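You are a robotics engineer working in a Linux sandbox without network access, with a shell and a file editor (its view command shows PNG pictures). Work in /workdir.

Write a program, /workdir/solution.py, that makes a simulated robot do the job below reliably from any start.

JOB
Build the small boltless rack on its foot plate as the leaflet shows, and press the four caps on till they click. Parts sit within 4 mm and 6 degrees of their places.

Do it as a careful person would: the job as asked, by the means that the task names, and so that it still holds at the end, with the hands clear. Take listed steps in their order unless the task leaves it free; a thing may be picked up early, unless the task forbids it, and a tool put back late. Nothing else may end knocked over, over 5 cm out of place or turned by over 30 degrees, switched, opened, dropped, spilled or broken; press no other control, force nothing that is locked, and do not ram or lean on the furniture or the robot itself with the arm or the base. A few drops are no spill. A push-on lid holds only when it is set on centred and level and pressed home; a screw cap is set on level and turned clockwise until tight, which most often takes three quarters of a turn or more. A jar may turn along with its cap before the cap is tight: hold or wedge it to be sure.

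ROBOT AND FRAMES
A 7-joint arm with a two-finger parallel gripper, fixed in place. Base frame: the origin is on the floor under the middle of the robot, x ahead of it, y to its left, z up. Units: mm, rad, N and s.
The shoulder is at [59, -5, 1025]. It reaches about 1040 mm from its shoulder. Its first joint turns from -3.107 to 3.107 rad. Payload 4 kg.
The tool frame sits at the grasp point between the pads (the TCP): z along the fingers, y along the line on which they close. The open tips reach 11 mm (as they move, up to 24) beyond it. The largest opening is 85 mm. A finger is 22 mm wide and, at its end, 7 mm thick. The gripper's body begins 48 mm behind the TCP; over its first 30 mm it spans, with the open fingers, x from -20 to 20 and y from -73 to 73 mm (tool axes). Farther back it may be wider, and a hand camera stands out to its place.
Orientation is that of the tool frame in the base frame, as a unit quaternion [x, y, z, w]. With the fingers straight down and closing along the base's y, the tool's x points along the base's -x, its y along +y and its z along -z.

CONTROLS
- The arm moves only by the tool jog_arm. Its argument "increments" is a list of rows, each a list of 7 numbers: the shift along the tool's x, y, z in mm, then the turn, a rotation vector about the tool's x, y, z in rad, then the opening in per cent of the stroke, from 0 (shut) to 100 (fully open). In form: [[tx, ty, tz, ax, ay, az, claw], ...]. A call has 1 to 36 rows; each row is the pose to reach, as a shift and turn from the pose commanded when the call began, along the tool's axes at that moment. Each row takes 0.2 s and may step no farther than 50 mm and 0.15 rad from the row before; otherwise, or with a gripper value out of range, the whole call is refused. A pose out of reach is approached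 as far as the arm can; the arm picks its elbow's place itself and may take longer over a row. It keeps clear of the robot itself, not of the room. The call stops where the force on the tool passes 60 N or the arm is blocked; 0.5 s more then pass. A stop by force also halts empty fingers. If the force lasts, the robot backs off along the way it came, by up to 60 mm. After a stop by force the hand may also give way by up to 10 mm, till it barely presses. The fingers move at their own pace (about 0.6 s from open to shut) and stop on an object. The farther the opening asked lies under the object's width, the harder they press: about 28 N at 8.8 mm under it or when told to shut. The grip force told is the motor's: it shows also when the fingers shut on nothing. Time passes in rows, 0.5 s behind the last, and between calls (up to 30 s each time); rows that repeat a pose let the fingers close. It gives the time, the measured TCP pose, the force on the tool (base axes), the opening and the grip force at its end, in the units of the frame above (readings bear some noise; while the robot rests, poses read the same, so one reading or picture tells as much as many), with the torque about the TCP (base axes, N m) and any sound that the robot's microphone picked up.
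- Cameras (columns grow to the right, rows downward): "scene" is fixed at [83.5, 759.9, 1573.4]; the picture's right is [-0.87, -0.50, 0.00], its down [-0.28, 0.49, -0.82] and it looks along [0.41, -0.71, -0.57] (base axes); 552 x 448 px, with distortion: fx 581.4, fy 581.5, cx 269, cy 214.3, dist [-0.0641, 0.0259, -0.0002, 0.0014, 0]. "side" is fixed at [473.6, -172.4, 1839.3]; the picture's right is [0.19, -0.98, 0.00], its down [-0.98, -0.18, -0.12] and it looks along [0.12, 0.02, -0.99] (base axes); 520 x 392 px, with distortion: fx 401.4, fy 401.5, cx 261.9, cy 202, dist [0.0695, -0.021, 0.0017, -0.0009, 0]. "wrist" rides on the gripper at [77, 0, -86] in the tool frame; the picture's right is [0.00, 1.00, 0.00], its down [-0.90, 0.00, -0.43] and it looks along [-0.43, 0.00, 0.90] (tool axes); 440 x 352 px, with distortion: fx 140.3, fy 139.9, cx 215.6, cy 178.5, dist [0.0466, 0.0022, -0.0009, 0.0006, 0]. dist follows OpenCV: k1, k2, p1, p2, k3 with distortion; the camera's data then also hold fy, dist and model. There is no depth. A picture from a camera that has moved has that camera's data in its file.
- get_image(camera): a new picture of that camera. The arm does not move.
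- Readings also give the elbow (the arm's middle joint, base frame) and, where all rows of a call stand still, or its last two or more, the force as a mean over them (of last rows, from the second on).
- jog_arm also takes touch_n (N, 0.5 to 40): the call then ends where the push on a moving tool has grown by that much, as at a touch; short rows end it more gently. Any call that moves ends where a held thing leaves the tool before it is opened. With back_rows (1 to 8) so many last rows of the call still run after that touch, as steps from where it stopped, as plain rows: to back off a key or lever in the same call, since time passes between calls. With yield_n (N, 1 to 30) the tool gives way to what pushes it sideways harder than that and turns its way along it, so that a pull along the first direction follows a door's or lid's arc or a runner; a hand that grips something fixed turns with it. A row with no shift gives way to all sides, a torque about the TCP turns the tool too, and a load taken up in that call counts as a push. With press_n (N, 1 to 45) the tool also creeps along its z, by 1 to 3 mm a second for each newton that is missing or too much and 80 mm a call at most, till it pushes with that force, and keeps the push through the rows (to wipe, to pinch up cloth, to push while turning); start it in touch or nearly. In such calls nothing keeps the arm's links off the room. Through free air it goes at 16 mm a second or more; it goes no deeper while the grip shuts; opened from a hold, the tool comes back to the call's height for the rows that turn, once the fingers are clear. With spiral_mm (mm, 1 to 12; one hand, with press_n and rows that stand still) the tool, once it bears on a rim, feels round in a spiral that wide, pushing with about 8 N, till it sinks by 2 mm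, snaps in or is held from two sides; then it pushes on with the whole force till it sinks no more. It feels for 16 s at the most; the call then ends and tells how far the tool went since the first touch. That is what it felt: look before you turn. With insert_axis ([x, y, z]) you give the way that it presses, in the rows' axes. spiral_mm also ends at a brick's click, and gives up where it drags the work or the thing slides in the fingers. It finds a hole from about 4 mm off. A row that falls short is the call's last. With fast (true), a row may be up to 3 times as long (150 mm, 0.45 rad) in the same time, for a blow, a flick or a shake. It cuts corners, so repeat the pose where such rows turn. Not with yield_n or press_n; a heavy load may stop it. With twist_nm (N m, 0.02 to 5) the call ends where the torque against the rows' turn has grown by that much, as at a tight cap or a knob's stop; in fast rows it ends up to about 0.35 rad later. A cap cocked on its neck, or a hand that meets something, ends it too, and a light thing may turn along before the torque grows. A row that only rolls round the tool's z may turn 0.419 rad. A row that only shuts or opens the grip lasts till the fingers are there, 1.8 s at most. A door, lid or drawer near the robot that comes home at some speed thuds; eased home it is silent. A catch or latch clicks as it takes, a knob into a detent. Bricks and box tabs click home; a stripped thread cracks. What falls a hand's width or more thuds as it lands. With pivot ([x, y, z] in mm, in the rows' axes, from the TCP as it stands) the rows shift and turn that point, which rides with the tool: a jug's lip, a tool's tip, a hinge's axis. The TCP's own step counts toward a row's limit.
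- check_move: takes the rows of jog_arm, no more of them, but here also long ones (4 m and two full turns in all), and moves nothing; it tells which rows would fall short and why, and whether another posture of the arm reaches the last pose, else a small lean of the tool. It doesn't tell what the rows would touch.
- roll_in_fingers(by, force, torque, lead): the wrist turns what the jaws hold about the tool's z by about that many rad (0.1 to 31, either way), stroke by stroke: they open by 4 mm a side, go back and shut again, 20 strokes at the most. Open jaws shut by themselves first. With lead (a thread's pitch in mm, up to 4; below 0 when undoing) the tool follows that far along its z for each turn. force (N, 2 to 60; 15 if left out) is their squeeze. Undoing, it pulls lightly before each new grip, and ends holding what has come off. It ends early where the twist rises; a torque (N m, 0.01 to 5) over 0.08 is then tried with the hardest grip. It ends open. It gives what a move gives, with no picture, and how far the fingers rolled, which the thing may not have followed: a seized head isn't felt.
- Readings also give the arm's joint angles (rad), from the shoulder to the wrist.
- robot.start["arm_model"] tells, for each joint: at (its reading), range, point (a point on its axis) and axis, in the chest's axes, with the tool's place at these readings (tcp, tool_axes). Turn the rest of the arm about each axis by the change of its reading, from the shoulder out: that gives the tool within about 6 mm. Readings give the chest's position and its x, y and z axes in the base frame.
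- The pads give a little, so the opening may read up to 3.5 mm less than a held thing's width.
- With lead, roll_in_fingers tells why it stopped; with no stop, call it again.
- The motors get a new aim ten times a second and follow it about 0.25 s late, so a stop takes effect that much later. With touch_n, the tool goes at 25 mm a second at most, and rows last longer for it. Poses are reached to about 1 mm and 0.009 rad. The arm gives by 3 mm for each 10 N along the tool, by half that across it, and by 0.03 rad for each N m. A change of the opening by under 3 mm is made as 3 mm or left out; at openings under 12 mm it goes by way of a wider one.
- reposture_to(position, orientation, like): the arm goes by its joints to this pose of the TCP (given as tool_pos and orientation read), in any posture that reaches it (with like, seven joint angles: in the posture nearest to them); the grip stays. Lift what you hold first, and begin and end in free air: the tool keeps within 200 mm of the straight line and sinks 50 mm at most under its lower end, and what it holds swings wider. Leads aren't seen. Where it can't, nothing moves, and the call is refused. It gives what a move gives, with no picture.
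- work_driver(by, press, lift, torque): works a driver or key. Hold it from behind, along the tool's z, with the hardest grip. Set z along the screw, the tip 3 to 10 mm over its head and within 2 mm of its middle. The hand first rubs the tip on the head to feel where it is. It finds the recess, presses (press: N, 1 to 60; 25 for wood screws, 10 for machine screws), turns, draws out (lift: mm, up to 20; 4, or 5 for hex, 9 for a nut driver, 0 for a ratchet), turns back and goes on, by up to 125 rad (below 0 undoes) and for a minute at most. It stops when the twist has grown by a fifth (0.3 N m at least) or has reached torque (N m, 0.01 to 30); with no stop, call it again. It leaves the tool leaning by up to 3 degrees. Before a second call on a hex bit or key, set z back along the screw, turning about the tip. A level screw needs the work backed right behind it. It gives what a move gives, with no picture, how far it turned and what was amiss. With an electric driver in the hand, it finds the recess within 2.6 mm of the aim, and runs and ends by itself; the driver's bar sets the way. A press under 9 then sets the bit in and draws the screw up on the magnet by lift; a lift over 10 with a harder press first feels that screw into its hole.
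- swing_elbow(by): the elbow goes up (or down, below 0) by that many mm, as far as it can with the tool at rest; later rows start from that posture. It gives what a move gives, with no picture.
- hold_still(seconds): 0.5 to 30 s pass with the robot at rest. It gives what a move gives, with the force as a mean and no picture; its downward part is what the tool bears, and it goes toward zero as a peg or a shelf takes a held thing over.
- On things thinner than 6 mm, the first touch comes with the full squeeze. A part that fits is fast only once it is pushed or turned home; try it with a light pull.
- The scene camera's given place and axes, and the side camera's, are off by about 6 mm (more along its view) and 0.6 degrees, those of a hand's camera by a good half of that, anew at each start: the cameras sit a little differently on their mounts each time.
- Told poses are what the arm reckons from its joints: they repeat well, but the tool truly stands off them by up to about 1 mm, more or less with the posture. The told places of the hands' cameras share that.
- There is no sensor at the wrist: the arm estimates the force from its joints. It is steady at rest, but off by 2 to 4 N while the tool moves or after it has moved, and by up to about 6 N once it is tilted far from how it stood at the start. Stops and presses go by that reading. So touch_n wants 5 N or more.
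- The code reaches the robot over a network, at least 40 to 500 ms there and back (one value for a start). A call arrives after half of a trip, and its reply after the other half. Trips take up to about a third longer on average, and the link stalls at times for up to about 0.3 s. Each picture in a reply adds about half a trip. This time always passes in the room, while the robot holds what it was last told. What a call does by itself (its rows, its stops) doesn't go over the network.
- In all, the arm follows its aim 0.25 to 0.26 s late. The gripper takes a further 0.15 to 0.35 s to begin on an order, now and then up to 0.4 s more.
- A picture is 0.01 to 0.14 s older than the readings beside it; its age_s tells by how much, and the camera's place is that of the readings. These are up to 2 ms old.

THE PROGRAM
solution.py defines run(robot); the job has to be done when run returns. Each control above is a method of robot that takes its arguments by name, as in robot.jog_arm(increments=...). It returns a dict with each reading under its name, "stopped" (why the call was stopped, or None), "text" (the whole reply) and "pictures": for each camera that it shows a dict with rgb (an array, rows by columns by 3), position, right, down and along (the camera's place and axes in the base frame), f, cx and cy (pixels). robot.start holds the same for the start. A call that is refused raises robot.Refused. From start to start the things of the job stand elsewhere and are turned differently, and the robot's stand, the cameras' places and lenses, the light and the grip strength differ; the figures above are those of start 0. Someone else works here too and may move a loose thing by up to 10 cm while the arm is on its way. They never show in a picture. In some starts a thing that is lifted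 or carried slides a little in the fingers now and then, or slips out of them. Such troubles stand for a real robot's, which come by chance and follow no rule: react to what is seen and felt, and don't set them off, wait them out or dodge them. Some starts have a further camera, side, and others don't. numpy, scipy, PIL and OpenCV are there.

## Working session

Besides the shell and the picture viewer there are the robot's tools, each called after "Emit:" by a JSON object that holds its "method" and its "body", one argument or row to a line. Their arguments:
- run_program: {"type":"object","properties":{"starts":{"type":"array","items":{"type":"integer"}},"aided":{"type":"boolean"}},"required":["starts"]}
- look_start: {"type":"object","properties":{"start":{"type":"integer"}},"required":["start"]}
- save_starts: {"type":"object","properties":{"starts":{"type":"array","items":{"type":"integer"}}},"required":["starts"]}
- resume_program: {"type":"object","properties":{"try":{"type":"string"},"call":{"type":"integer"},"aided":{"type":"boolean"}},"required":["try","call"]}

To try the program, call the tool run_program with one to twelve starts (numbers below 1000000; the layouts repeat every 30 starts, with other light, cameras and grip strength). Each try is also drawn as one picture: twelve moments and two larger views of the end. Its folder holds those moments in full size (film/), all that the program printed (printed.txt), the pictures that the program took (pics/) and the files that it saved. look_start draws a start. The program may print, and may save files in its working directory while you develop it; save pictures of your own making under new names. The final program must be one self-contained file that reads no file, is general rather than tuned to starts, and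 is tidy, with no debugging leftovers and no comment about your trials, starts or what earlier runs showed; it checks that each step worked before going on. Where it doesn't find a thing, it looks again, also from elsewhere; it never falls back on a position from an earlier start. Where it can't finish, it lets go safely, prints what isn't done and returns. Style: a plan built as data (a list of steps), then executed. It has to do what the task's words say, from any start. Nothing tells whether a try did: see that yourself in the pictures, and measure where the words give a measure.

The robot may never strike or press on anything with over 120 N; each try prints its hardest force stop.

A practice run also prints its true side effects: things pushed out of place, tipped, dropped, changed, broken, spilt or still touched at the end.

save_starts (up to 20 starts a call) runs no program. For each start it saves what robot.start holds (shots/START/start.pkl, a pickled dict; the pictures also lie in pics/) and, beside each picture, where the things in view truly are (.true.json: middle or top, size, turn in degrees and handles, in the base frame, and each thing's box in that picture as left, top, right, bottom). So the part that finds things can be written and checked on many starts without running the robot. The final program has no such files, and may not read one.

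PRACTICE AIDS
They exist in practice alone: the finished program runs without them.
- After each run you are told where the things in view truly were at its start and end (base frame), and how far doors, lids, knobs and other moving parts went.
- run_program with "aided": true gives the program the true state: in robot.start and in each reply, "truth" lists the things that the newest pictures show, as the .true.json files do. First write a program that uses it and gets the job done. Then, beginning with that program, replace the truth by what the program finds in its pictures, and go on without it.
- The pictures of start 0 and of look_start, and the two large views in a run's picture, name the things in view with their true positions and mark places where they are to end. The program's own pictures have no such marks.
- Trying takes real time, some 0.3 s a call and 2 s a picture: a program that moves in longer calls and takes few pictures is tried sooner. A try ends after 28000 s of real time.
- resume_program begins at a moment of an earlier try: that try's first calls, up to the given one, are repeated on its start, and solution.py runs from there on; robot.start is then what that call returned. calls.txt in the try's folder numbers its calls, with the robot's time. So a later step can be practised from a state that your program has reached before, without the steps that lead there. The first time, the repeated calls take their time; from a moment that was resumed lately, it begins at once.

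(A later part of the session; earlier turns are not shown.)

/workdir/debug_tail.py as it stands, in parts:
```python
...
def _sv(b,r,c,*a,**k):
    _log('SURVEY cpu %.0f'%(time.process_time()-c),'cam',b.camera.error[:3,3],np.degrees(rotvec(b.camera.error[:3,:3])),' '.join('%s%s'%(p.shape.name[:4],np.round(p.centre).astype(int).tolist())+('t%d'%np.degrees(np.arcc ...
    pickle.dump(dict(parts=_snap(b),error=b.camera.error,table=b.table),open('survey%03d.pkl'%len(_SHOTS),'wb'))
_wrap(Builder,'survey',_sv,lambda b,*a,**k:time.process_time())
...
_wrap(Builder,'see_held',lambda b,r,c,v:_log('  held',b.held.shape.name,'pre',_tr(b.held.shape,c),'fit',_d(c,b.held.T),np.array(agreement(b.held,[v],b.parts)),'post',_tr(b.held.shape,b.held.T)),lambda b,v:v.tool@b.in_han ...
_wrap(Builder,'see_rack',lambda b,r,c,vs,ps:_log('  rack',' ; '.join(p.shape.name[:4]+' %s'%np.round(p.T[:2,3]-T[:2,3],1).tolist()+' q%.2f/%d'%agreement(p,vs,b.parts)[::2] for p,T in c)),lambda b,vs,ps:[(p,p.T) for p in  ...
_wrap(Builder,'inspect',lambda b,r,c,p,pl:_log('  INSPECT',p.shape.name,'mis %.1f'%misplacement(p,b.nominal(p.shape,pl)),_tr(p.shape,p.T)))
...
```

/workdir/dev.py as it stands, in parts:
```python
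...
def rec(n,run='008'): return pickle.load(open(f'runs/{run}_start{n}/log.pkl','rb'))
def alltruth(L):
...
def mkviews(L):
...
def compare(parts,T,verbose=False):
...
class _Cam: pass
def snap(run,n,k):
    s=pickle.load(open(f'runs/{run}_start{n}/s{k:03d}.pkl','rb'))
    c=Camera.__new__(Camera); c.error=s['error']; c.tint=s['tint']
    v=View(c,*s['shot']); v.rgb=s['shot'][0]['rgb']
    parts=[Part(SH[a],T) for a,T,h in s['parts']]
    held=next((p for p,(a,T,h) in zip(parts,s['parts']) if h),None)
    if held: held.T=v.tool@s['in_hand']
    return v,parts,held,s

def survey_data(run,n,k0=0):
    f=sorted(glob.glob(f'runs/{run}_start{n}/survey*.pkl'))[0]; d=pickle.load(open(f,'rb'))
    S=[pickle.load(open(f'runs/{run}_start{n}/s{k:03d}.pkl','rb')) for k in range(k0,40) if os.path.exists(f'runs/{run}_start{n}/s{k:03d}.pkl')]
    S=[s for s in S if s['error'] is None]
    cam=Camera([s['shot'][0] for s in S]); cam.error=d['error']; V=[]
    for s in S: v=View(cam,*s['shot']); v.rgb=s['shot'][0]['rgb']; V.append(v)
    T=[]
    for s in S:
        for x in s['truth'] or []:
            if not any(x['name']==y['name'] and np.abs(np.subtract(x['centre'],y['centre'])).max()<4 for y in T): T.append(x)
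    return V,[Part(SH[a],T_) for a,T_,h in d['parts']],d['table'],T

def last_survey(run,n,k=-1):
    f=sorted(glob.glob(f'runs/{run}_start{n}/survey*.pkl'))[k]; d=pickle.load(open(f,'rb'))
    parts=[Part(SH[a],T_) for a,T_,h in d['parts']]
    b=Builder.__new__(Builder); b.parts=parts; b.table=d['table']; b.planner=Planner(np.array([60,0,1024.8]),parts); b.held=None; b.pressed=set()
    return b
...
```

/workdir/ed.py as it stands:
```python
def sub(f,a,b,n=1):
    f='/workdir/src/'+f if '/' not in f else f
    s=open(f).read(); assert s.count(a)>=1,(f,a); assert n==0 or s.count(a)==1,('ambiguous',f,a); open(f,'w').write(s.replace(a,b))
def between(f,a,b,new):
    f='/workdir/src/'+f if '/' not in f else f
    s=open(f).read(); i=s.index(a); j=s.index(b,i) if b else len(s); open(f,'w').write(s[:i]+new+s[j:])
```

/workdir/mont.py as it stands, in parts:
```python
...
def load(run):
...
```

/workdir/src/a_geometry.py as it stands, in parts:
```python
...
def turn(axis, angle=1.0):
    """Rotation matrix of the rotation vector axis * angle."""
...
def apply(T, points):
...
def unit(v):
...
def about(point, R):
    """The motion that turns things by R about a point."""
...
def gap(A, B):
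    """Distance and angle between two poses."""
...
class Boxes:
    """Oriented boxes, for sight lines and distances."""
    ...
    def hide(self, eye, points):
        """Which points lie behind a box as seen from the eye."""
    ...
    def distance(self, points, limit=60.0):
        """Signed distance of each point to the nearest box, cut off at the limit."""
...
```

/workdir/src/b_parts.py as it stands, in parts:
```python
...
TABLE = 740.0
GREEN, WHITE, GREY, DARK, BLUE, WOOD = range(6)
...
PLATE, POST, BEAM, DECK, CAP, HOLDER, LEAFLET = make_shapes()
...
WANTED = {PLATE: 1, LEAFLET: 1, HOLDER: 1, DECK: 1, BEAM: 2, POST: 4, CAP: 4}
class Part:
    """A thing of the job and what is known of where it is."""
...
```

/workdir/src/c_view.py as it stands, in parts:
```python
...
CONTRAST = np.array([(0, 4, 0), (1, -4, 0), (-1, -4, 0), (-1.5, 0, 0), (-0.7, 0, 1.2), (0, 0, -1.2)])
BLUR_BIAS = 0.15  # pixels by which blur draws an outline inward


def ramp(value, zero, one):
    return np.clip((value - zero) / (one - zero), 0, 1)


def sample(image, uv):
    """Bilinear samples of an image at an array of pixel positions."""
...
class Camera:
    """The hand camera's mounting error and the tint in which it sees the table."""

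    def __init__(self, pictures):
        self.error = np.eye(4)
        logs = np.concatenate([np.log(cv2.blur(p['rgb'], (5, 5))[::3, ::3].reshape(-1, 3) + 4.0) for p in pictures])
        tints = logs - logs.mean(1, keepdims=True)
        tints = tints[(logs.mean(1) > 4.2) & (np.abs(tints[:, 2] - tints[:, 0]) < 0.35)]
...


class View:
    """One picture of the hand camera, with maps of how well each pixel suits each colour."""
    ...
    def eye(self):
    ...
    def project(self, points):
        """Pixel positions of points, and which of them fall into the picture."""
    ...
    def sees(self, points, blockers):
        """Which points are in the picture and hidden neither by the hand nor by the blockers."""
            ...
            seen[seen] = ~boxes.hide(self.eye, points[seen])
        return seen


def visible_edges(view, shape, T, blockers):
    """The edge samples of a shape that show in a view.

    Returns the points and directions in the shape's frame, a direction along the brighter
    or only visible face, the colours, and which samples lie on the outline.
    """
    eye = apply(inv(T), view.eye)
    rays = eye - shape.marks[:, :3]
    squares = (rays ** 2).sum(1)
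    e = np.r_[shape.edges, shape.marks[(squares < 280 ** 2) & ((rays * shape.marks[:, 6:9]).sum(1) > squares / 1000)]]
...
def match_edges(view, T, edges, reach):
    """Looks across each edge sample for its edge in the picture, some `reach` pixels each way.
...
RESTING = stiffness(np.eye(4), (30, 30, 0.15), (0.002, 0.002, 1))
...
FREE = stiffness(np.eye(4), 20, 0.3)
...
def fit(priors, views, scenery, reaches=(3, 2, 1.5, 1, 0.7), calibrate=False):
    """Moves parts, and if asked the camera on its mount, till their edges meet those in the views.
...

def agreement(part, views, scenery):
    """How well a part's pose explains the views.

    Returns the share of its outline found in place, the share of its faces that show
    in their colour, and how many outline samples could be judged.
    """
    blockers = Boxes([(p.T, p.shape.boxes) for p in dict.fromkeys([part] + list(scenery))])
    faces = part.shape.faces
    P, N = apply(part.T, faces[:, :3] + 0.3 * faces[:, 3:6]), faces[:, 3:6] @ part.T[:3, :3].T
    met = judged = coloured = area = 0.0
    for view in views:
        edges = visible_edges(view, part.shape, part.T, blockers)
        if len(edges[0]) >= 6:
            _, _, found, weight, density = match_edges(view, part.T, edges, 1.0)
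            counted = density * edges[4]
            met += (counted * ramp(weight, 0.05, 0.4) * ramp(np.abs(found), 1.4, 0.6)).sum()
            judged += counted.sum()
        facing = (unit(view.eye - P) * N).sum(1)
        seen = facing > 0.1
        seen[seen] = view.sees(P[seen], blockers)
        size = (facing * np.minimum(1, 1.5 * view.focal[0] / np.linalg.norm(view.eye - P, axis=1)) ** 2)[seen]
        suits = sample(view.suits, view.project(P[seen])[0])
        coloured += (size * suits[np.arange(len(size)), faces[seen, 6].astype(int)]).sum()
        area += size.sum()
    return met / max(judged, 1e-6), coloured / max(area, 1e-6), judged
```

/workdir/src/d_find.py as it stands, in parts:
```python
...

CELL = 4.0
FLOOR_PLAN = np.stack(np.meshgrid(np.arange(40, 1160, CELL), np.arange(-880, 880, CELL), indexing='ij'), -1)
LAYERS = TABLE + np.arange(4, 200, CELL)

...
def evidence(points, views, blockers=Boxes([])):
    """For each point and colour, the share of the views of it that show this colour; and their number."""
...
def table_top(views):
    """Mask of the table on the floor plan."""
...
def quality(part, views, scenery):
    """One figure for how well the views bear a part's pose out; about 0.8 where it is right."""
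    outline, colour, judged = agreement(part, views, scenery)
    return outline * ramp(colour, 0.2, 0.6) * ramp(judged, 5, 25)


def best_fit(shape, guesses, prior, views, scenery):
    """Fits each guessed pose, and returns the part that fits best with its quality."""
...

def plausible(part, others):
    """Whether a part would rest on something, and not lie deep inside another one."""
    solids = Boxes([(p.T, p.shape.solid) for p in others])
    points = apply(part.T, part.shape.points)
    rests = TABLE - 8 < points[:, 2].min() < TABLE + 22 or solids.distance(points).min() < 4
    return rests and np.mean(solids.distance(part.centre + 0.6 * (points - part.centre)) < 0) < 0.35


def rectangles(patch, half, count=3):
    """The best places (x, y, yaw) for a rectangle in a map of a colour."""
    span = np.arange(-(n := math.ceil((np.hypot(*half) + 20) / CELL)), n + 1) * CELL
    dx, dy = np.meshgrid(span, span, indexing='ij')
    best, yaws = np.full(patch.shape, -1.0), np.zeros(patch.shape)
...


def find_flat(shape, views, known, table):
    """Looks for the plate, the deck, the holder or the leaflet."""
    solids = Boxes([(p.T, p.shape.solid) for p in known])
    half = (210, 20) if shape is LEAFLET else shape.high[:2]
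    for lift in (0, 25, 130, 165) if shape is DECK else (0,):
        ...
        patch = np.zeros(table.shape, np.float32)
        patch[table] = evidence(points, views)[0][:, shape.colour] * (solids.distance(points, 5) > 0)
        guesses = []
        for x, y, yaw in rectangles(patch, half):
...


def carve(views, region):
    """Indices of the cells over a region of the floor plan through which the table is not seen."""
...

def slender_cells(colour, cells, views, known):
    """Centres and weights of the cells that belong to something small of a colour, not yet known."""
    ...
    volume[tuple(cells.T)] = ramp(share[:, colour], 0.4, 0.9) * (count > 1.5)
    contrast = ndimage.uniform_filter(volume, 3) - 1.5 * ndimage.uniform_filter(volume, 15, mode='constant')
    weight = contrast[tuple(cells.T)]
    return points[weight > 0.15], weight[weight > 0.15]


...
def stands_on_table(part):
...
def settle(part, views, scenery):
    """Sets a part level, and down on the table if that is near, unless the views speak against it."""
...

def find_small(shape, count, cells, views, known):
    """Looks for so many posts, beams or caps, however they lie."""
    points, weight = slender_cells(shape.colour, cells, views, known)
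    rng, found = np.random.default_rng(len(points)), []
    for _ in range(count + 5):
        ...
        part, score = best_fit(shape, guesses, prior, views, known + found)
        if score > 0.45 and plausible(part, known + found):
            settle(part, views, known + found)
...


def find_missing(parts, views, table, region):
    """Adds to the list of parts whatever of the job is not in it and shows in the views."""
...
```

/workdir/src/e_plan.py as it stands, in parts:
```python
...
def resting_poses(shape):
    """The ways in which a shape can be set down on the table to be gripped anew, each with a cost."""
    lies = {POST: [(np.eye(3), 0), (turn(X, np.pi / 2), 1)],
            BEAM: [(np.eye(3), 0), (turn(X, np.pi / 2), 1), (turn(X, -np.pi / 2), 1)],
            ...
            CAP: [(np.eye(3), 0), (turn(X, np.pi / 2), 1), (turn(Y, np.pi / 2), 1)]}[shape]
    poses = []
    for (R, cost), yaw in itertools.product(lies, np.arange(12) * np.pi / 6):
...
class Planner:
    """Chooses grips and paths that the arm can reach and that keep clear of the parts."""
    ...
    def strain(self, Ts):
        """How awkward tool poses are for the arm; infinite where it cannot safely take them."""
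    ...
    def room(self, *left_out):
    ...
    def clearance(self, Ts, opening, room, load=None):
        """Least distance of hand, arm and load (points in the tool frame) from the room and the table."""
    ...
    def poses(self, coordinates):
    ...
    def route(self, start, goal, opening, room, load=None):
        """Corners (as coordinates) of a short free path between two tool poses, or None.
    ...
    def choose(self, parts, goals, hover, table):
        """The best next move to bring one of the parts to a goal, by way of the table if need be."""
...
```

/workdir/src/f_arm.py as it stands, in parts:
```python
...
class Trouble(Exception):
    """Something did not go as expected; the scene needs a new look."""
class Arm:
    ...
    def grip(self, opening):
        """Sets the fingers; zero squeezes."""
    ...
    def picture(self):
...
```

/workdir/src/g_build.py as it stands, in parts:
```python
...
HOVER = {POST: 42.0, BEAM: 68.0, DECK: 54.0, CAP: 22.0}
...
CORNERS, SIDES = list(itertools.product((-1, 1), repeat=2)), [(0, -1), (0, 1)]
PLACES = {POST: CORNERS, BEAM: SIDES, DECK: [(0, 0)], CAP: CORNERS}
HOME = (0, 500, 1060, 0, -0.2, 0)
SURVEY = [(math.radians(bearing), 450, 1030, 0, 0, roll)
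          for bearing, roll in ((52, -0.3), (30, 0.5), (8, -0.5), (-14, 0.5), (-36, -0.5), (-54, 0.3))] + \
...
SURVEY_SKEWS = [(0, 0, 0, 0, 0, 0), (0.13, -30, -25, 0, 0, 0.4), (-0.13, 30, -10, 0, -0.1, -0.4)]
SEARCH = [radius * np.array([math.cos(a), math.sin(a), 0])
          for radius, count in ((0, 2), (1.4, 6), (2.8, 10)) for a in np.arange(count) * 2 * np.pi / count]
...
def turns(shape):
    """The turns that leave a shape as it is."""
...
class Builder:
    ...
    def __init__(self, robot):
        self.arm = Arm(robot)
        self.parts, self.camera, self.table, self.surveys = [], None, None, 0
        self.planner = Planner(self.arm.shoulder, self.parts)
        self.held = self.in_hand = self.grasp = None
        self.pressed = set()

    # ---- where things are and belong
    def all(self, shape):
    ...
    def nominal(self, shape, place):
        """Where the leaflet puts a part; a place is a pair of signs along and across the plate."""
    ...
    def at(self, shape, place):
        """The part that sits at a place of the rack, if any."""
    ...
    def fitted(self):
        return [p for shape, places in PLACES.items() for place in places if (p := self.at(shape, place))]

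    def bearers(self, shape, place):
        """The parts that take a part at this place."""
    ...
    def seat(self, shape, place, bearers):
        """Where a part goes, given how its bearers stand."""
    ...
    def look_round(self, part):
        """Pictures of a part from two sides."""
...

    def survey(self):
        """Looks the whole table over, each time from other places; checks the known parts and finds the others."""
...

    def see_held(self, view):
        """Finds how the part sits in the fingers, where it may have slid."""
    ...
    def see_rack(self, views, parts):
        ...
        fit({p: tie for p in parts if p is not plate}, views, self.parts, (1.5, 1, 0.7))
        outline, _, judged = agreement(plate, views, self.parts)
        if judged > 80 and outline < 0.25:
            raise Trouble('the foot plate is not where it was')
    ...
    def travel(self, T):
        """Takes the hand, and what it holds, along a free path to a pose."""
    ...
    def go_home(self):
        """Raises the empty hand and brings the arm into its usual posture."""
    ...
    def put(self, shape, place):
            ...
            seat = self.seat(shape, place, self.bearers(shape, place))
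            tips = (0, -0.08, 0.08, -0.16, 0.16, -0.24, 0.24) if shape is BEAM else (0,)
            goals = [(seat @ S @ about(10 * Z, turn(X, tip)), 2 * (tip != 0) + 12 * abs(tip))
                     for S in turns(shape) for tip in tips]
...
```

View /workdir/v1.png

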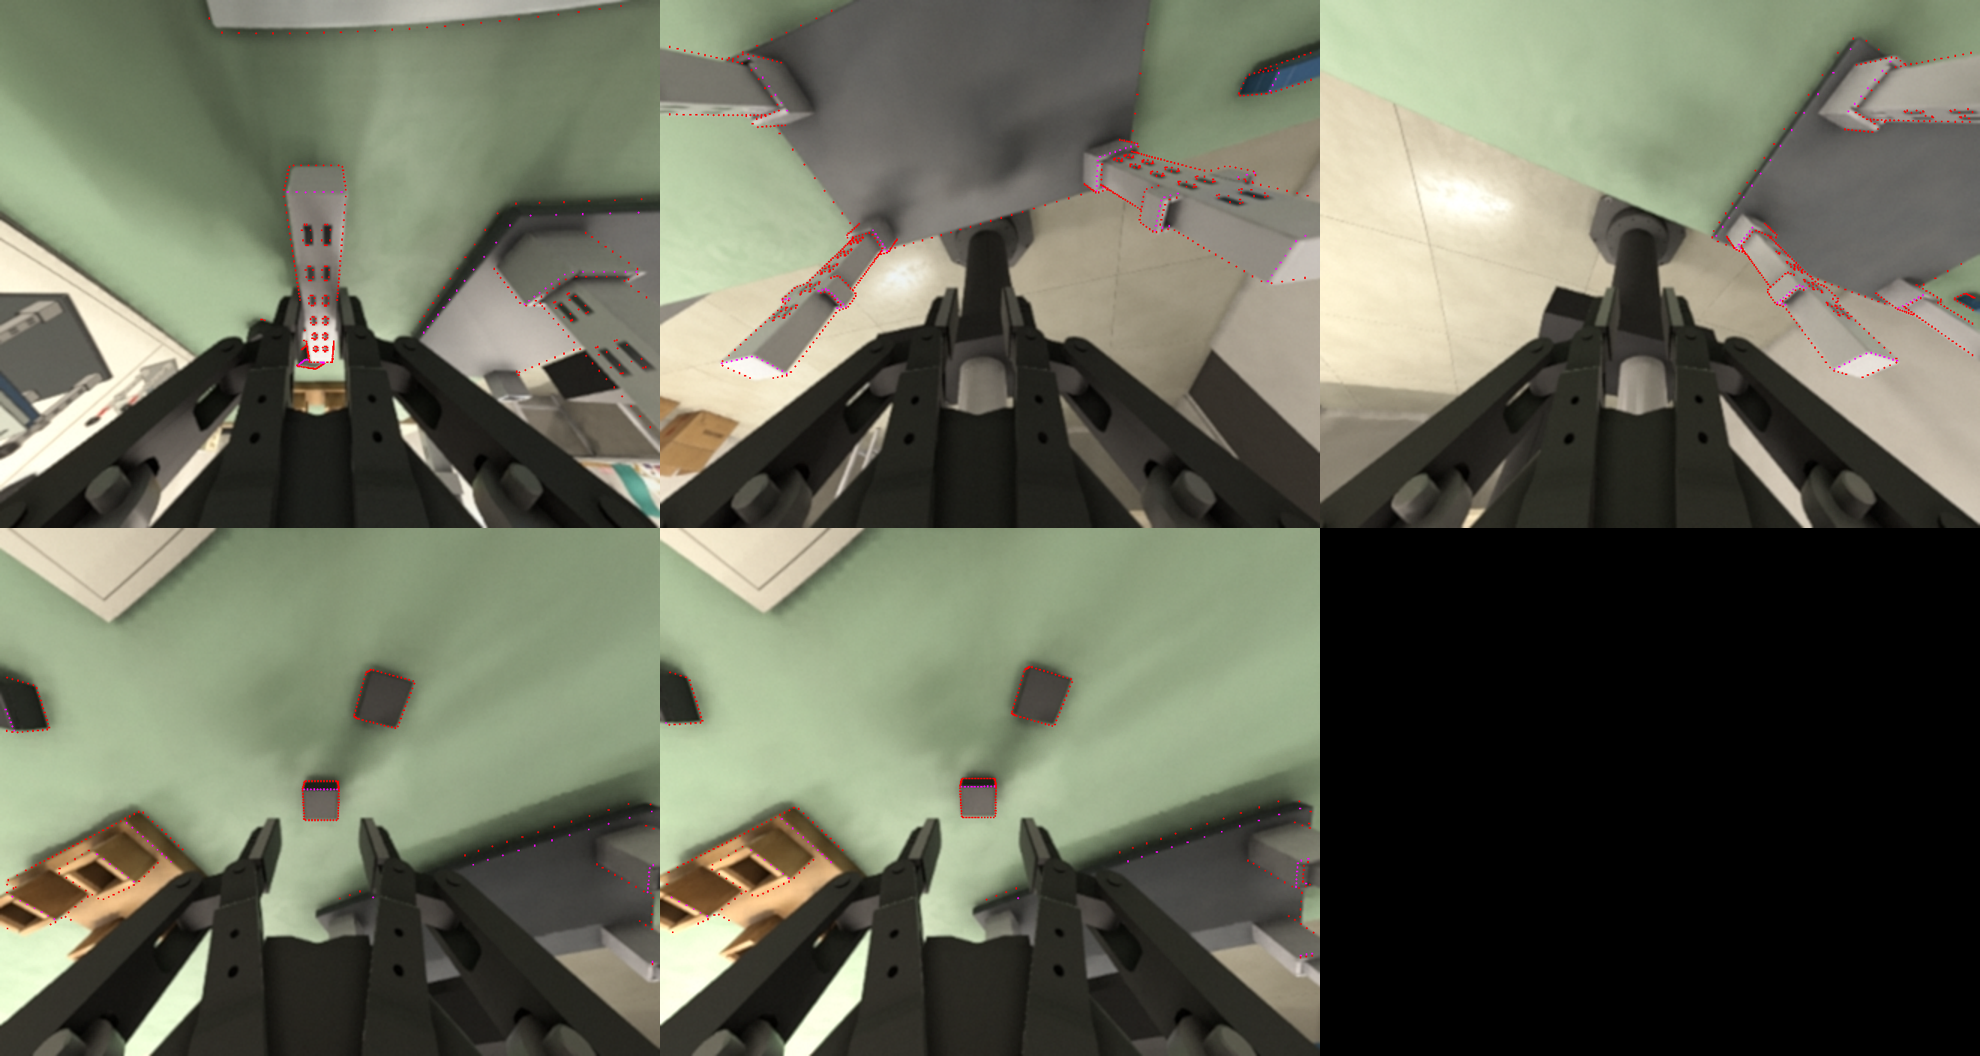

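```bash
cd /workdir; cp -r src src_011; cat > e1.py <<'E'
from ed import *
# floor plan moves to the picture section
sub('d_find.py','''CELL = 4.0
FLOOR_PLAN = np.stack(np.meshgrid(np.arange(40, 1160, CELL), np.arange(-880, 880, CELL), indexing='ij'), -1)
LAYERS''','LAYERS')
sub('c_view.py','''draws an outline inward
''','''draws an outline inward
CELL = 4.0
FLOOR_PLAN = np.stack(np.meshgrid(np.arange(40, 1160, CELL), np.arange(-880, 880, CELL), indexing='ij'), -1)

Agreement = namedtuple('Agreement', 'outline colour judged bare')
''')
sub('c_view.py','''    """The hand camera's mounting error and the tint in which it sees the table."""

    def __init__(self, pictures):
        self.error = np.eye(4)
''','''    """The hand camera's mounting error, the tint in which it sees the table, and the table's mask on the floor plan."""

    def __init__(self, pictures):
        self.error, self.table = np.eye(4), np.ones(FLOOR_PLAN.shape[:2], bool)
''')
sub('c_view.py','''        return seen


def visible_edges''','''        return seen

    def against_table(self, points, screens):
        """Which points have the table as their backdrop, and not the floor or one of the screens."""
        rays = points - self.eye
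        ends = self.eye + rays * (TABLE - self.eye[2]) / np.minimum(rays[:, 2:], -1)
        cells = ((ends[:, :2] - FLOOR_PLAN[0, 0]) / CELL).round().astype(int)
        cells = np.clip(cells, 0, np.array(self.camera.table.shape) - 1)
        return self.camera.table[tuple(cells.T)] & ~screens.hide(self.eye, ends)


def visible_edges''')
between('c_view.py','def agreement(',None,'''def agreement(part, views, scenery):
    """How well a part's pose explains the views.

    Returns the share of its outline found in place, the share of its faces that show in their
    colour, how many outline samples could be judged, and the share of its faces that show bare table.
    """
    blockers = Boxes([(p.T, p.shape.boxes) for p in dict.fromkeys([part] + list(scenery))])
    screens = Boxes([(p.T, p.shape.boxes) for p in scenery if p.shape is LEAFLET and p is not part])
    faces = part.shape.faces
    P, N = apply(part.T, faces[:, :3] + 0.3 * faces[:, 3:6]), faces[:, 3:6] @ part.T[:3, :3].T
    met = judged = coloured = bare = area = 0.0
    for view in views:
        edges = visible_edges(view, part.shape, part.T, blockers)
        if len(edges[0]) >= 6:
            points, _, found, weight, density = match_edges(view, part.T, edges, 1.0)
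            counted = density * edges[4]
            if part.shape is POST:  # it hardly shows against the floor or the leaflet
                counted *= 0.2 + 0.8 * view.against_table(points, screens)
            met += (counted * ramp(weight, 0.05, 0.4) * ramp(np.abs(found), 1.4, 0.6)).sum()
            judged += counted.sum()
        facing = (unit(view.eye - P) * N).sum(1)
        seen = facing > 0.1
        seen[seen] = view.sees(P[seen], blockers)
        size = (facing * np.minimum(1, 1.5 * view.focal[0] / np.linalg.norm(view.eye - P, axis=1)) ** 2)[seen]
        suits = sample(view.suits, view.project(P[seen])[0])
        coloured += size @ suits[np.arange(len(size)), faces[seen, 6].astype(int)]
        bare += size @ suits[:, GREEN]
        area += size.sum()
    return Agreement(met / max(judged, 1e-6), coloured / max(area, 1e-6), judged, bare / max(area, 1))


''')
sub('d_find.py','''    outline, colour, judged = agreement(part, views, scenery)
    return outline * ramp(colour, 0.2, 0.6) * ramp(judged, 5, 25)''','''    seen = agreement(part, views, scenery)
    return seen.outline * ramp(max(seen.colour, 0.6 - 2 * seen.bare) if part.shape is CAP else seen.colour, 0.2, 0.6) * ramp(seen.judged, 5, 25)''')
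sub('d_find.py','''    return seen.outline * ramp(max(seen.colour, 0.6 - 2 * seen.bare) if part.shape is CAP else seen.colour, 0.2, 0.6) * ramp(seen.judged, 5, 25)''','''    return seen.outline * ramp(seen.colour, 0.2, 0.6) * ramp(seen.judged, 5, 25)''')
sub('d_find.py','''    return points[weight > 0.15], weight[weight > 0.15]''','''    return points[weight > THR], weight[weight > THR]''')
sub('d_find.py','''    contrast = ndimage.uniform_filter(volume, 3) - 1.5 * ndimage.uniform_filter(volume, 15, mode='constant')
''','''    around = np.maximum(volume, ~region[..., None])
    contrast = ndimage.uniform_filter(volume, 3) - 1.5 * ndimage.uniform_filter(around, 15, mode='constant')
''')
sub('d_find.py','def slender_cells(colour, cells, views, known):','THR=0.15\ndef slender_cells(colour, cells, region, views, known):')
sub('d_find.py','''def find_small(shape, count, cells, views, known):
    """Looks for so many posts, beams or caps, however they lie."""
    points, weight = slender_cells(shape.colour, cells, views, known)
''','''def find_small(shape, count, points, weight, views, known):
    """Looks among weighted points for so many posts, beams or caps, however they lie."""
''')
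between('d_find.py','def find_missing(',None,'''def missing(parts):
    return Counter(WANTED) - Counter(p.shape for p in parts)


def find_missing(parts, views, region):
    """Adds to the list of parts whatever of the job is not in it and shows in a region of the floor plan."""
    cells = None
    for shape, count in missing(parts).items():
        if shape in (POST, BEAM, CAP):
            cells = carve(views, region) if cells is None else cells
            parts += find_small(shape, count, *slender_cells(shape.colour, cells, region, views, parts), views, parts)
        elif part := find_flat(shape, views, parts):
            parts.append(part)


''')
sub('d_find.py','''def find_flat(shape, views, known, table):
    """Looks for the plate, the deck, the holder or the leaflet."""
    solids = Boxes([(p.T, p.shape.solid) for p in known])
''','''def find_flat(shape, views, known):
    """Looks for the plate, the deck, the holder or the leaflet."""
    solids, table = Boxes([(p.T, p.shape.solid) for p in known]), views[0].camera.table
''')
E
python e1.py; cat tdet.py; cat > tdet2.py <<'E'
exec(open('/workdir/dev.py').read())
THR=float(os.environ.get('THR',.15))
for a in sys.argv[1:]:
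    run,n=a.split(':'); n=int(n); t=time.time()
    if run=='008':
        L=rec(n); cam,V=mkviews(L); T=alltruth(L)
        cam.table=table_top(V); large=[p for s in (PLATE,DECK) if (p:=find_flat(s,V,[]))]; fit({p:RESTING for p in large},V,[],(3,3,2,1.5,1,1,.7),calibrate=True)
    else:
        V,_,table,T=survey_data(run,n); V[0].camera.table=table
    table=V[0].camera.table; parts=[]
    near=np.linalg.norm(FLOOR_PLAN-(60,0),axis=2)<980
    find_missing(parts,V,ndimage.binary_dilation(table,iterations=3)&near)
    print(a,'%.0fs'%(time.time()-t),[x for x in compare(parts,T) if not x.startswith('leaf')],'minq',[round(min(quality(p,V,parts) for p in parts if p.shape is s),2).item() for s in (POST,BEAM,CAP)],flush=True)
E
nproc; ALL="011:5 011:12 011:13 011:17 011:18 011:22 011:24 011:25 010:0 010:1 010:3 010:4 010:6 010:8 010:9 010:11 008:2 008:14 008:26 008:27 008:28"; echo $ALL | tr ' ' '\n' | OMP_NUM_THREADS=1 OPENBLAS_NUM_THREADS=1 THR=0.25 xargs -P 4 -n 1 python tdet2.py
```

```text
exec(open('/workdir/dev.py').read())
_bf=best_fit
VERB=os.environ.get('V')
def best_fit(*a):
    t=time.time(); p,s=_bf(*a)
    if VERB: print('    bf',p.shape.name,np.round(p.centre),'%.2f'%s,np.array(agreement(p,a[3],a[4])),'%.1fs'%(time.time()-t))
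    return p,s
for n in map(int,sys.argv[1:]):
    L=rec(n); t=time.time(); cam,V=mkviews(L); V=V[:12]
    table=table_top(V); parts=[]
    for s in (PLATE,DECK):
        p=find_flat(s,V,parts,table)
        if p: parts.append(p)
    fit({p:RESTING for p in parts},V,[],(3,3,2,1.5,1,1,0.7),True)
    region=ndimage.binary_dilation(table,iterations=3)&(np.hypot(FLOOR_PLAN[...,0]-60,FLOOR_PLAN[...,1])<960)
    find_missing(parts,V,table,region)
    print(n,'%.0fs'%(time.time()-t),len(parts),compare(parts,alltruth(L)))
    pickle.dump([(p.shape.name,p.T) for p in parts],open(f'/tmp/parts{n}.pkl','wb'))
2
011:17 48s [] minq [0.69, 0.89, 0.76]
011:13 49s ['foot plate[621, -87, 761] d[2.6, -1.3, 0.1] y0.0 t0/0', 'beam[467, -321, 752] d[2.6, -2.0, -0.2] y0.3 t0/0', 'deck[670, -390, 758] d[3.4, -1.1, 0.1] y-0.1 t0/0', 'cap[459, -145, 748] d[2.3, -0.7, -1.3] y0.4 t4/0', 'post holder[673, 179, 760] d[2.9, 0.8, 0.0] y0.3 t0/0'] minq [0.56, 0.77, 0.84]
011:5 50s [] minq [0.66, 0.81, 0.58]
011:12 55s ['MISS post[353.0, 38.0, 820.0]'] minq [0.68, 0.72, 0.89]
011:22 46s [] minq [0.64, 0.83, 0.72]
011:18 54s ['MISS post[385.0, 162.0, 820.0]', 'EXTRA post [795.0, -31.0, 789.0]'] minq [0.47, 0.85, 0.88]
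011:25 48s [] minq [0.63, 0.81, 0.7]
011:24 62s ['MISS post[368.0, 1.0, 820.0]', 'EXTRA post [703.0, -513.0, 739.0]'] minq [0.57, 0.9, 0.79]
010:0 44s [] minq [0.74, 0.93, 0.91]
010:1 48s ['beam[513, -653, 752] d[-0.3, -4.2, -1.7] y0.3 t8/0'] minq [0.59, 0.82, 0.88]
010:3 48s [] minq [0.67, 0.86, 0.94]
010:4 50s [] minq [0.56, 0.91, 0.94]
010:6 42s [] minq [0.73, 0.85, 0.96]
010:9 45s ['beam[622, -510, 752] d[-1.2, 2.8, 0.0] y0.2 t0/0', 'deck[731, -518, 758] d[-0.9, 2.8, 0.0] y0.1 t0/0'] minq [0.57, 0.74, 0.89]
010:8 49s [] minq [0.73, 0.87, 0.94]
010:11 44s [] minq [0.71, 0.73, 0.89]
008:2 60s ['MISS deck[680.0, -476.0, 758.0]', 'cap[802, 272, 748] d[3.8, 0.7, 0.5] y-0.8 t0/0', 'cap[766, 119, 748] d[2.8, -1.0, 0.5] y0.6 t0/0', 'cap[579, 213, 748] d[2.6, 0.6, 0.5] y1.2 t0/0', 'cap[473, 299, 748] d[3.1, 0.8, 0.5] y0.6 t0/0', 'post holder[673, 130, 760] d[2.9, -0.6, 0.0] y-0.0 t0/0', 'EXTRA deck [1079.0, -23.0, 758.0]'] minq [0.64, 0.82, 0.87]
008:14 58s [] minq [0.58, 0.79, 0.86]
008:27 50s ['MISS post[874.0, -133.0, 820.0]', 'EXTRA post [932.0, -98.0, 767.0]'] minq [0.5, 0.85, 0.93]
008:26 61s ['MISS deck[798.0, -523.0, 758.0]', 'EXTRA deck [1021.0, -79.0, 758.0]'] minq [0.61, 0.9, 0.96]
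008:28 34s [] minq [0.53, 0.76, 0.92]
```

```bash
cd /workdir; cat > e1.py <<'E'
from ed import *
sub('d_find.py','THR=0.15\n','')
sub('d_find.py','weight > THR','weight > 0.25',0)
between('d_find.py','def plausible(','def rectangles(','''def plausible(part, others):
    """Whether a part would rest on something, and be neither inside another one nor a print on the leaflet."""
    solids = Boxes([(p.T, p.shape.solid) for p in others])
    leaflets = Boxes([(p.T, p.shape.solid) for p in others if p.shape is LEAFLET])
    points = apply(part.T, part.shape.points)
    lowest = points[:, 2].min()
    rests = lowest > TABLE - 8 and (lowest < TABLE + 22 or solids.distance(points).min() < 4)
    buried = np.mean(solids.distance(part.centre + 0.6 * (points - part.centre)) < 0)
    return rests and buried < 0.35 and leaflets.distance(part.centre) > 9


''')
sub('d_find.py','''        patch[table] = evidence(points, views)[0][:, shape.colour] * (solids.distance(points, 5) > 0)
''','''        patch[table] = evidence(points, views, solids)[0][:, shape.colour]
''')
sub('d_find.py','def find_small(shape, count, points, weight, views, known):','def find_small(shape, count, points, weight, views, known, least):')
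sub('d_find.py','if score > 0.45 and plausible','if score > least and plausible')
sub('d_find.py','def find_missing(parts, views, region):','def find_missing(parts, views, region, least):')
sub('d_find.py','''            parts += find_small(shape, count, *slender_cells(shape.colour, cells, region, views, parts), views, parts)
''','''            points, weight = slender_cells(shape.colour, cells, region, views, parts)
            parts += find_small(shape, count, points, weight, views, parts, least)
''')
between('e_plan.py','    lies = {POST','    poses = []','''    upright, over = [(np.eye(3), 0)], [(turn(X, np.pi), 1)]
    sideways = [(turn(X, sign * np.pi / 2), 1) for sign in (-1, 1)]
    lies = {POST: upright + sideways + [(turn(Y, sign * (np.pi / 2 - 0.08)), 1.5) for sign in (-1, 1)],
            BEAM: upright + sideways + over,
            DECK: upright,
            CAP: upright + sideways + over + [(turn(Y, sign * np.pi / 2), 1) for sign in (-1, 1)]}[shape]
''')
sub('g_build.py','''            tips = (0, -0.08, 0.08, -0.16, 0.16, -0.24, 0.24) if shape is BEAM else (0,)
            goals = [(seat @ S @ about(10 * Z, turn(X, tip)), 2 * (tip != 0) + 12 * abs(tip))''','''            tips = 0.08 * np.arange(-5, 6) if shape is BEAM else (0,)  # a tipped beam can be set farther out
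            goals = [(seat @ S @ about(5 * Z, turn(X, tip)), 2 * (tip != 0) + 12 * abs(tip))''')
between('g_build.py','SURVEY = [','SEARCH = [','''# Where the hand stands to look the table over, in the planner's coordinates with the bearing in degrees.
SURVEY = [(bearing, 450, 1030, 0, 0, roll)
          for bearing, roll in ((52, -0.3), (30, 0.5), (8, -0.5), (-14, 0.5), (-36, -0.5), (-54, 0.3))] + \\
         [(bearing, 660, 1010, 0, -0.4, roll)
          for bearing, roll in ((-44, -0.2), (-26, 0.4), (-8, -0.4), (10, 0.4), (28, -0.4), (46, 0.2))] + \\
         [(bearing, 365, 1005, 0, 0, 2.3) for bearing in (32, 2, -28)]
OUTSKIRTS = [(bearing, 350, 995, 0, 0, -2.4) for bearing in (-42, -14, 14, 42)] + \\
            [(bearing, 800, 1070, 0, -0.6, 0) for bearing in (36, 20, 4, -12, -28, -44)]
SURVEY_SKEWS = [(0, 0, 0, 0, 0, 0), (7, -10, -15, 0, 0, 0.3), (-7, 20, -5, 0, -0.1, -0.3)]
''')
sub('g_build.py','self.parts, self.camera, self.table, self.surveys = [], None, None, 0','self.parts, self.camera, self.surveys = [], None, 0')
between('g_build.py','    def survey(self):','    def see_held(','''    def tour(self, stations):
        """Pictures from those of the stations that are free, each time from slightly other places."""
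        stations = np.add(stations, SURVEY_SKEWS[self.surveys % len(SURVEY_SKEWS)])
        stations = self.planner.poses(np.c_[np.radians(stations[:, 0]), stations[:, 1:]])
        free = np.isfinite(self.planner.strain(stations)) & (self.planner.clearance(stations, 85, self.planner.room()) > 15)
        shots = []
        for T in stations[free]:
            if self.route(T):
                self.travel(T)
                shots.append(self.arm.picture())
        if self.camera is None:
            self.calibrate(shots)
        return [View(self.camera, *shot) for shot in shots]

    def calibrate(self, shots):
        """Finds the table, and how the camera sits on its mount."""
        self.camera = Camera([picture for picture, _, _ in shots])
        views = [View(self.camera, *shot) for shot in shots]
        self.camera.table = table_top(views)
        large = []
        for shape in (PLATE, LEAFLET, DECK):
            large += filter(None, [find_flat(shape, views, large)])
        fit({p: RESTING for p in large if p.shape is not LEAFLET}, views, large, (3, 3, 2, 1.5, 1, 1, 0.7), True)

    def survey(self):
        """Looks the whole table over: checks the known parts and finds the others."""
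        self.go_home()
        self.arm.grip(85)
        first, views = not self.parts, self.tour(SURVEY)
        self.review(views)
        self.search(views, 0.52)
        if missing(self.parts):
            views += self.tour(OUTSKIRTS)
            self.search(views, 0.42)
        if first:
            lying = [p for p in self.parts if p.shape is not LEAFLET]
            fit({p: RESTING for p in lying}, views, self.parts, (1.5, 1, 0.7), True)
        self.surveys += 1

    def review(self, views):
        """Forgets the parts that are no longer where they were."""
        fitted = self.fitted()
        for part in list(self.parts):
            trial = Part(part.shape, part.T)
            fit({trial: RESTING}, views, self.others(part), (2, 1.5, 1, 0.7))
            seen = agreement(trial, views, self.others(part))
            if seen.judged > 30 and (seen.outline < (0.3 if part in fitted else 0.45) or seen.colour < 0.3):
                self.parts.remove(part)
            elif seen.judged > 30 and part not in fitted:
                part.T = trial.T

    def search(self, views, least):
        """Finds missing parts in the views, and looks closely at those that do not simply stand on the table."""
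        known = list(self.parts)
        near = np.linalg.norm(FLOOR_PLAN - self.arm.shoulder[:2], axis=2) < 980
        find_missing(self.parts, views, ndimage.binary_dilation(self.camera.table, iterations=3) & near, least)
        for plate in self.all(PLATE):  # its corners keep their names, however often it is found anew
            plate.T = self.site = min(plate.T @ turns(PLATE), key=lambda T: gap(T, self.site)[1])
        if self.all(PLATE) and self.at(DECK, (0, 0)):  # it hides the beams, and could not lie there without them
            self.parts[:] = [p for p in self.parts if p.shape is not BEAM] + \\
                [Part(BEAM, self.nominal(BEAM, side)) for side in SIDES]
        for part in [p for p in self.parts if p.shape in PLACES and p not in known + self.fitted()]:
            if not stands_on_table(part):
                close, others = self.look_round(part), self.others(part)
                part.T = best_fit(part.shape, [part.T], FREE, close + views, others)[0].T
                settle(part, close + views, others)
                if quality(part, close + views, others) < 0.4:
                    self.parts.remove(part)

    def watch(self, view):
        """Raises trouble if the table shows where a near part should be."""
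        for part in self.parts:
            if part is not self.held and np.linalg.norm(part.centre - view.eye) < 400:
                seen = agreement(part, [view], self.parts)
                if seen.judged > 20 and seen.bare > 0.5 and seen.outline < 0.4:
                    raise Trouble(f'the {part.shape.name} is not where it was')

    def confirm(self, part, view):
        """Corrects a resting part's pose from a near view."""
        trial = Part(part.shape, part.T)
        fit({trial: RESTING}, [view], self.others(part), (4, 3, 2, 1.5, 1, 0.7))
        seen = agreement(trial, [view], self.others(part))
        if seen.outline < 0.35 or seen.bare > 0.3:
            raise Trouble(f'the {part.shape.name} is not where it was')
        part.T = trial.T

''')
sub('g_build.py','''        outline, _, judged = agreement(plate, views, self.parts)
        if judged > 80 and outline < 0.25:''','''        seen = agreement(plate, views, self.parts)
        if seen.judged > 80 and seen.outline < 0.25:''')
sub('g_build.py','self.table','self.camera.table',0)
sub('g_build.py','''        self.pressed = set()
''','''        self.site, self.pressed = np.eye(4), set()
''')
sub('g_build.py','''        return [p for shape, places in PLACES.items() for place in places if (p := self.at(shape, place))]''','''        places = [(shape, place) for shape in PLACES for place in PLACES[shape]] if self.all(PLATE) else []
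        return list(filter(None, itertools.starmap(self.at, places)))''')
sub('/workdir/debug_tail.py','table=b.table','table=b.camera.table')
sub('/workdir/debug_tail.py',"agreement(p,vs,b.parts)[::2]","agreement(p,vs,b.parts)[:3:2]")
sub('/workdir/dev.py',"b.table=d['table'];","b.camera=_Cam(); b.camera.table=b.table=d['table'];")
sub('/workdir/dev.py',"c.tint=s['tint']\n","c.tint=s['tint']; c.table=pickle.load(open(sorted(glob.glob(f'runs/{run}_start{n}/survey*.pkl'))[0],'rb'))['table']\n")
sub('/workdir/dev.py',"cam.error=d['error']; V=[]","cam.error=d['error']; cam.table=d['table']; V=[]")
sub('/workdir/tdet2.py',"&near)","&near,.52)")
sub('/workdir/tdet2.py',"large=[p for s in (PLATE,DECK) if (p:=find_flat(s,V,[]))];","large=[]; [large.extend(filter(None,[find_flat(s,V,large)])) for s in (PLATE,LEAFLET,DECK)]; large=[p for p in large if p.shape is not LEAFLET];")
E
python e1.py; ./build.sh; cat > t1.py <<'E'
exec(open('/workdir/dev.py').read())
pl=Planner(np.array([60,0,1024.8]),[])
for S in (SURVEY,OUTSKIRTS):
  for sk in SURVEY_SKEWS:
    s=np.add(S,sk); s[:,0]=np.radians(s[:,0]); print(np.round(pl.strain(pl.poses(s)),1))
for n in (12,17,22):
    b=last_survey('011',n); pl=b.planner; shape=BEAM if n==22 else POST
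    place=max([s for s in PLACES[shape] if not b.at(shape,s)],key=lambda s:b.nominal(shape,s)[0,3]); seat=b.seat(shape,place,b.bearers(shape,place))
    tips=0.08*np.arange(-5,6) if shape is BEAM else (0,)
    goals=[(seat@S@about(5*Z,turn(X,tip)),2*(tip!=0)+12*abs(tip)) for S in turns(shape) for tip in tips]
    for k in range(4):
        t=time.time(); m=pl.choose([p for p in b.all(shape) if p not in b.fitted()],goals,HOVER[shape],b.table)
        if m is None: print(n,'NONE'); break
        a=m.part.T@m.roll@m.G; c=m.goal@m.G
        print(n,'%.0fs'%(time.time()-t),m.final,m.contact,'lean',np.degrees(np.arccos(-a[2,2])).round(),np.degrees(np.arccos(-c[2,2])).round(),m.goal[:3,3],m.goal[:3,2]); m.part.T=m.goal
        if m.final: break
E
python t1.py & echo 011:18 011:24 008:2 008:26 008:27 | tr ' ' '\n' | OMP_NUM_THREADS=1 OPENBLAS_NUM_THREADS=1 xargs -P 2 -n 1 python tdet2.py; wait
```

```text
built
[0.  0.1 0.1 0.1 0.1 0.  0.1 0.2 0.2 0.2 0.2 0.1 1.1 1.1 1.1]
[0.  0.1 0.  0.1 0.  0.1 0.1 0.2 0.1 0.2 0.1 0.2 1.6 1.6 1.6]
[0.1 0.  0.1 0.  0.1 0.  0.2 0.2 0.3 0.2 0.3 0.2 0.9 0.9 0.9]
[1.4 1.4 1.4 1.4 0.5 0.5 0.5 0.5 0.5 0.5]
[0.9 0.9 0.9 0.9 0.3 0.3 0.3 0.3 0.3 0.3]
[1.9 1.9 1.9 1.9 0.4 0.4 0.4 0.4 0.4 0.4]
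12 2s False [ 0.  0. 80.] lean 7.0 7.0 [540.13 449.06 749.97] [ 0.5  -0.86  0.08]
12 0s True [  0.   0. 136.] lean 40.0 45.0 [470.12 -82.02 752.39] [-0. -0.  1.]
17 1s False [ 0.  0. 80.] lean 5.0 5.0 [480.13 489.06 749.97] [ 0.5  -0.86  0.08]
17 0s True [ 0.  0. 80.] lean 52.0 34.0 [508.32 -75.63 751.97] [0. 0. 1.]
22 2s True [ 0.  0. 12.] lean 11.0 21.0 [ 828.92 -162.6   850.63] [-0.31  0.03  0.95]
011:18 32s ['MISS post[408.0, 269.0, 820.0]', 'MISS post[385.0, 162.0, 820.0]'] minq [0.66, 0.85, 0.88]
011:24 32s ['MISS post[368.0, 1.0, 820.0]'] minq [0.57, 0.9, 0.79]
008:2 28s ['post[775, 179, 820] d[1.4, 0.1, 5.3] y-5.0 t1/0', 'cap[802, 272, 748] d[3.8, 0.7, 0.5] y-0.8 t0/0', 'cap[766, 119, 748] d[2.8, -1.0, 0.5] y0.6 t0/0', 'cap[579, 213, 748] d[2.6, 0.6, 0.5] y1.2 t0/0', 'cap[473, 299, 748] d[3.1, 0.8, 0.5] y0.6 t0/0', 'post holder[673, 130, 760] d[2.9, -0.6, 0.0] y-0.0 t0/0'] minq [0.64, 0.82, 0.87]
008:26 28s ['deck[798, -523, 758] d[3.2, -0.9, 0.4] y0.1 t0/0'] minq [0.61, 0.9, 0.96]
008:27 26s [] minq [0.69, 0.85, 0.93]
```

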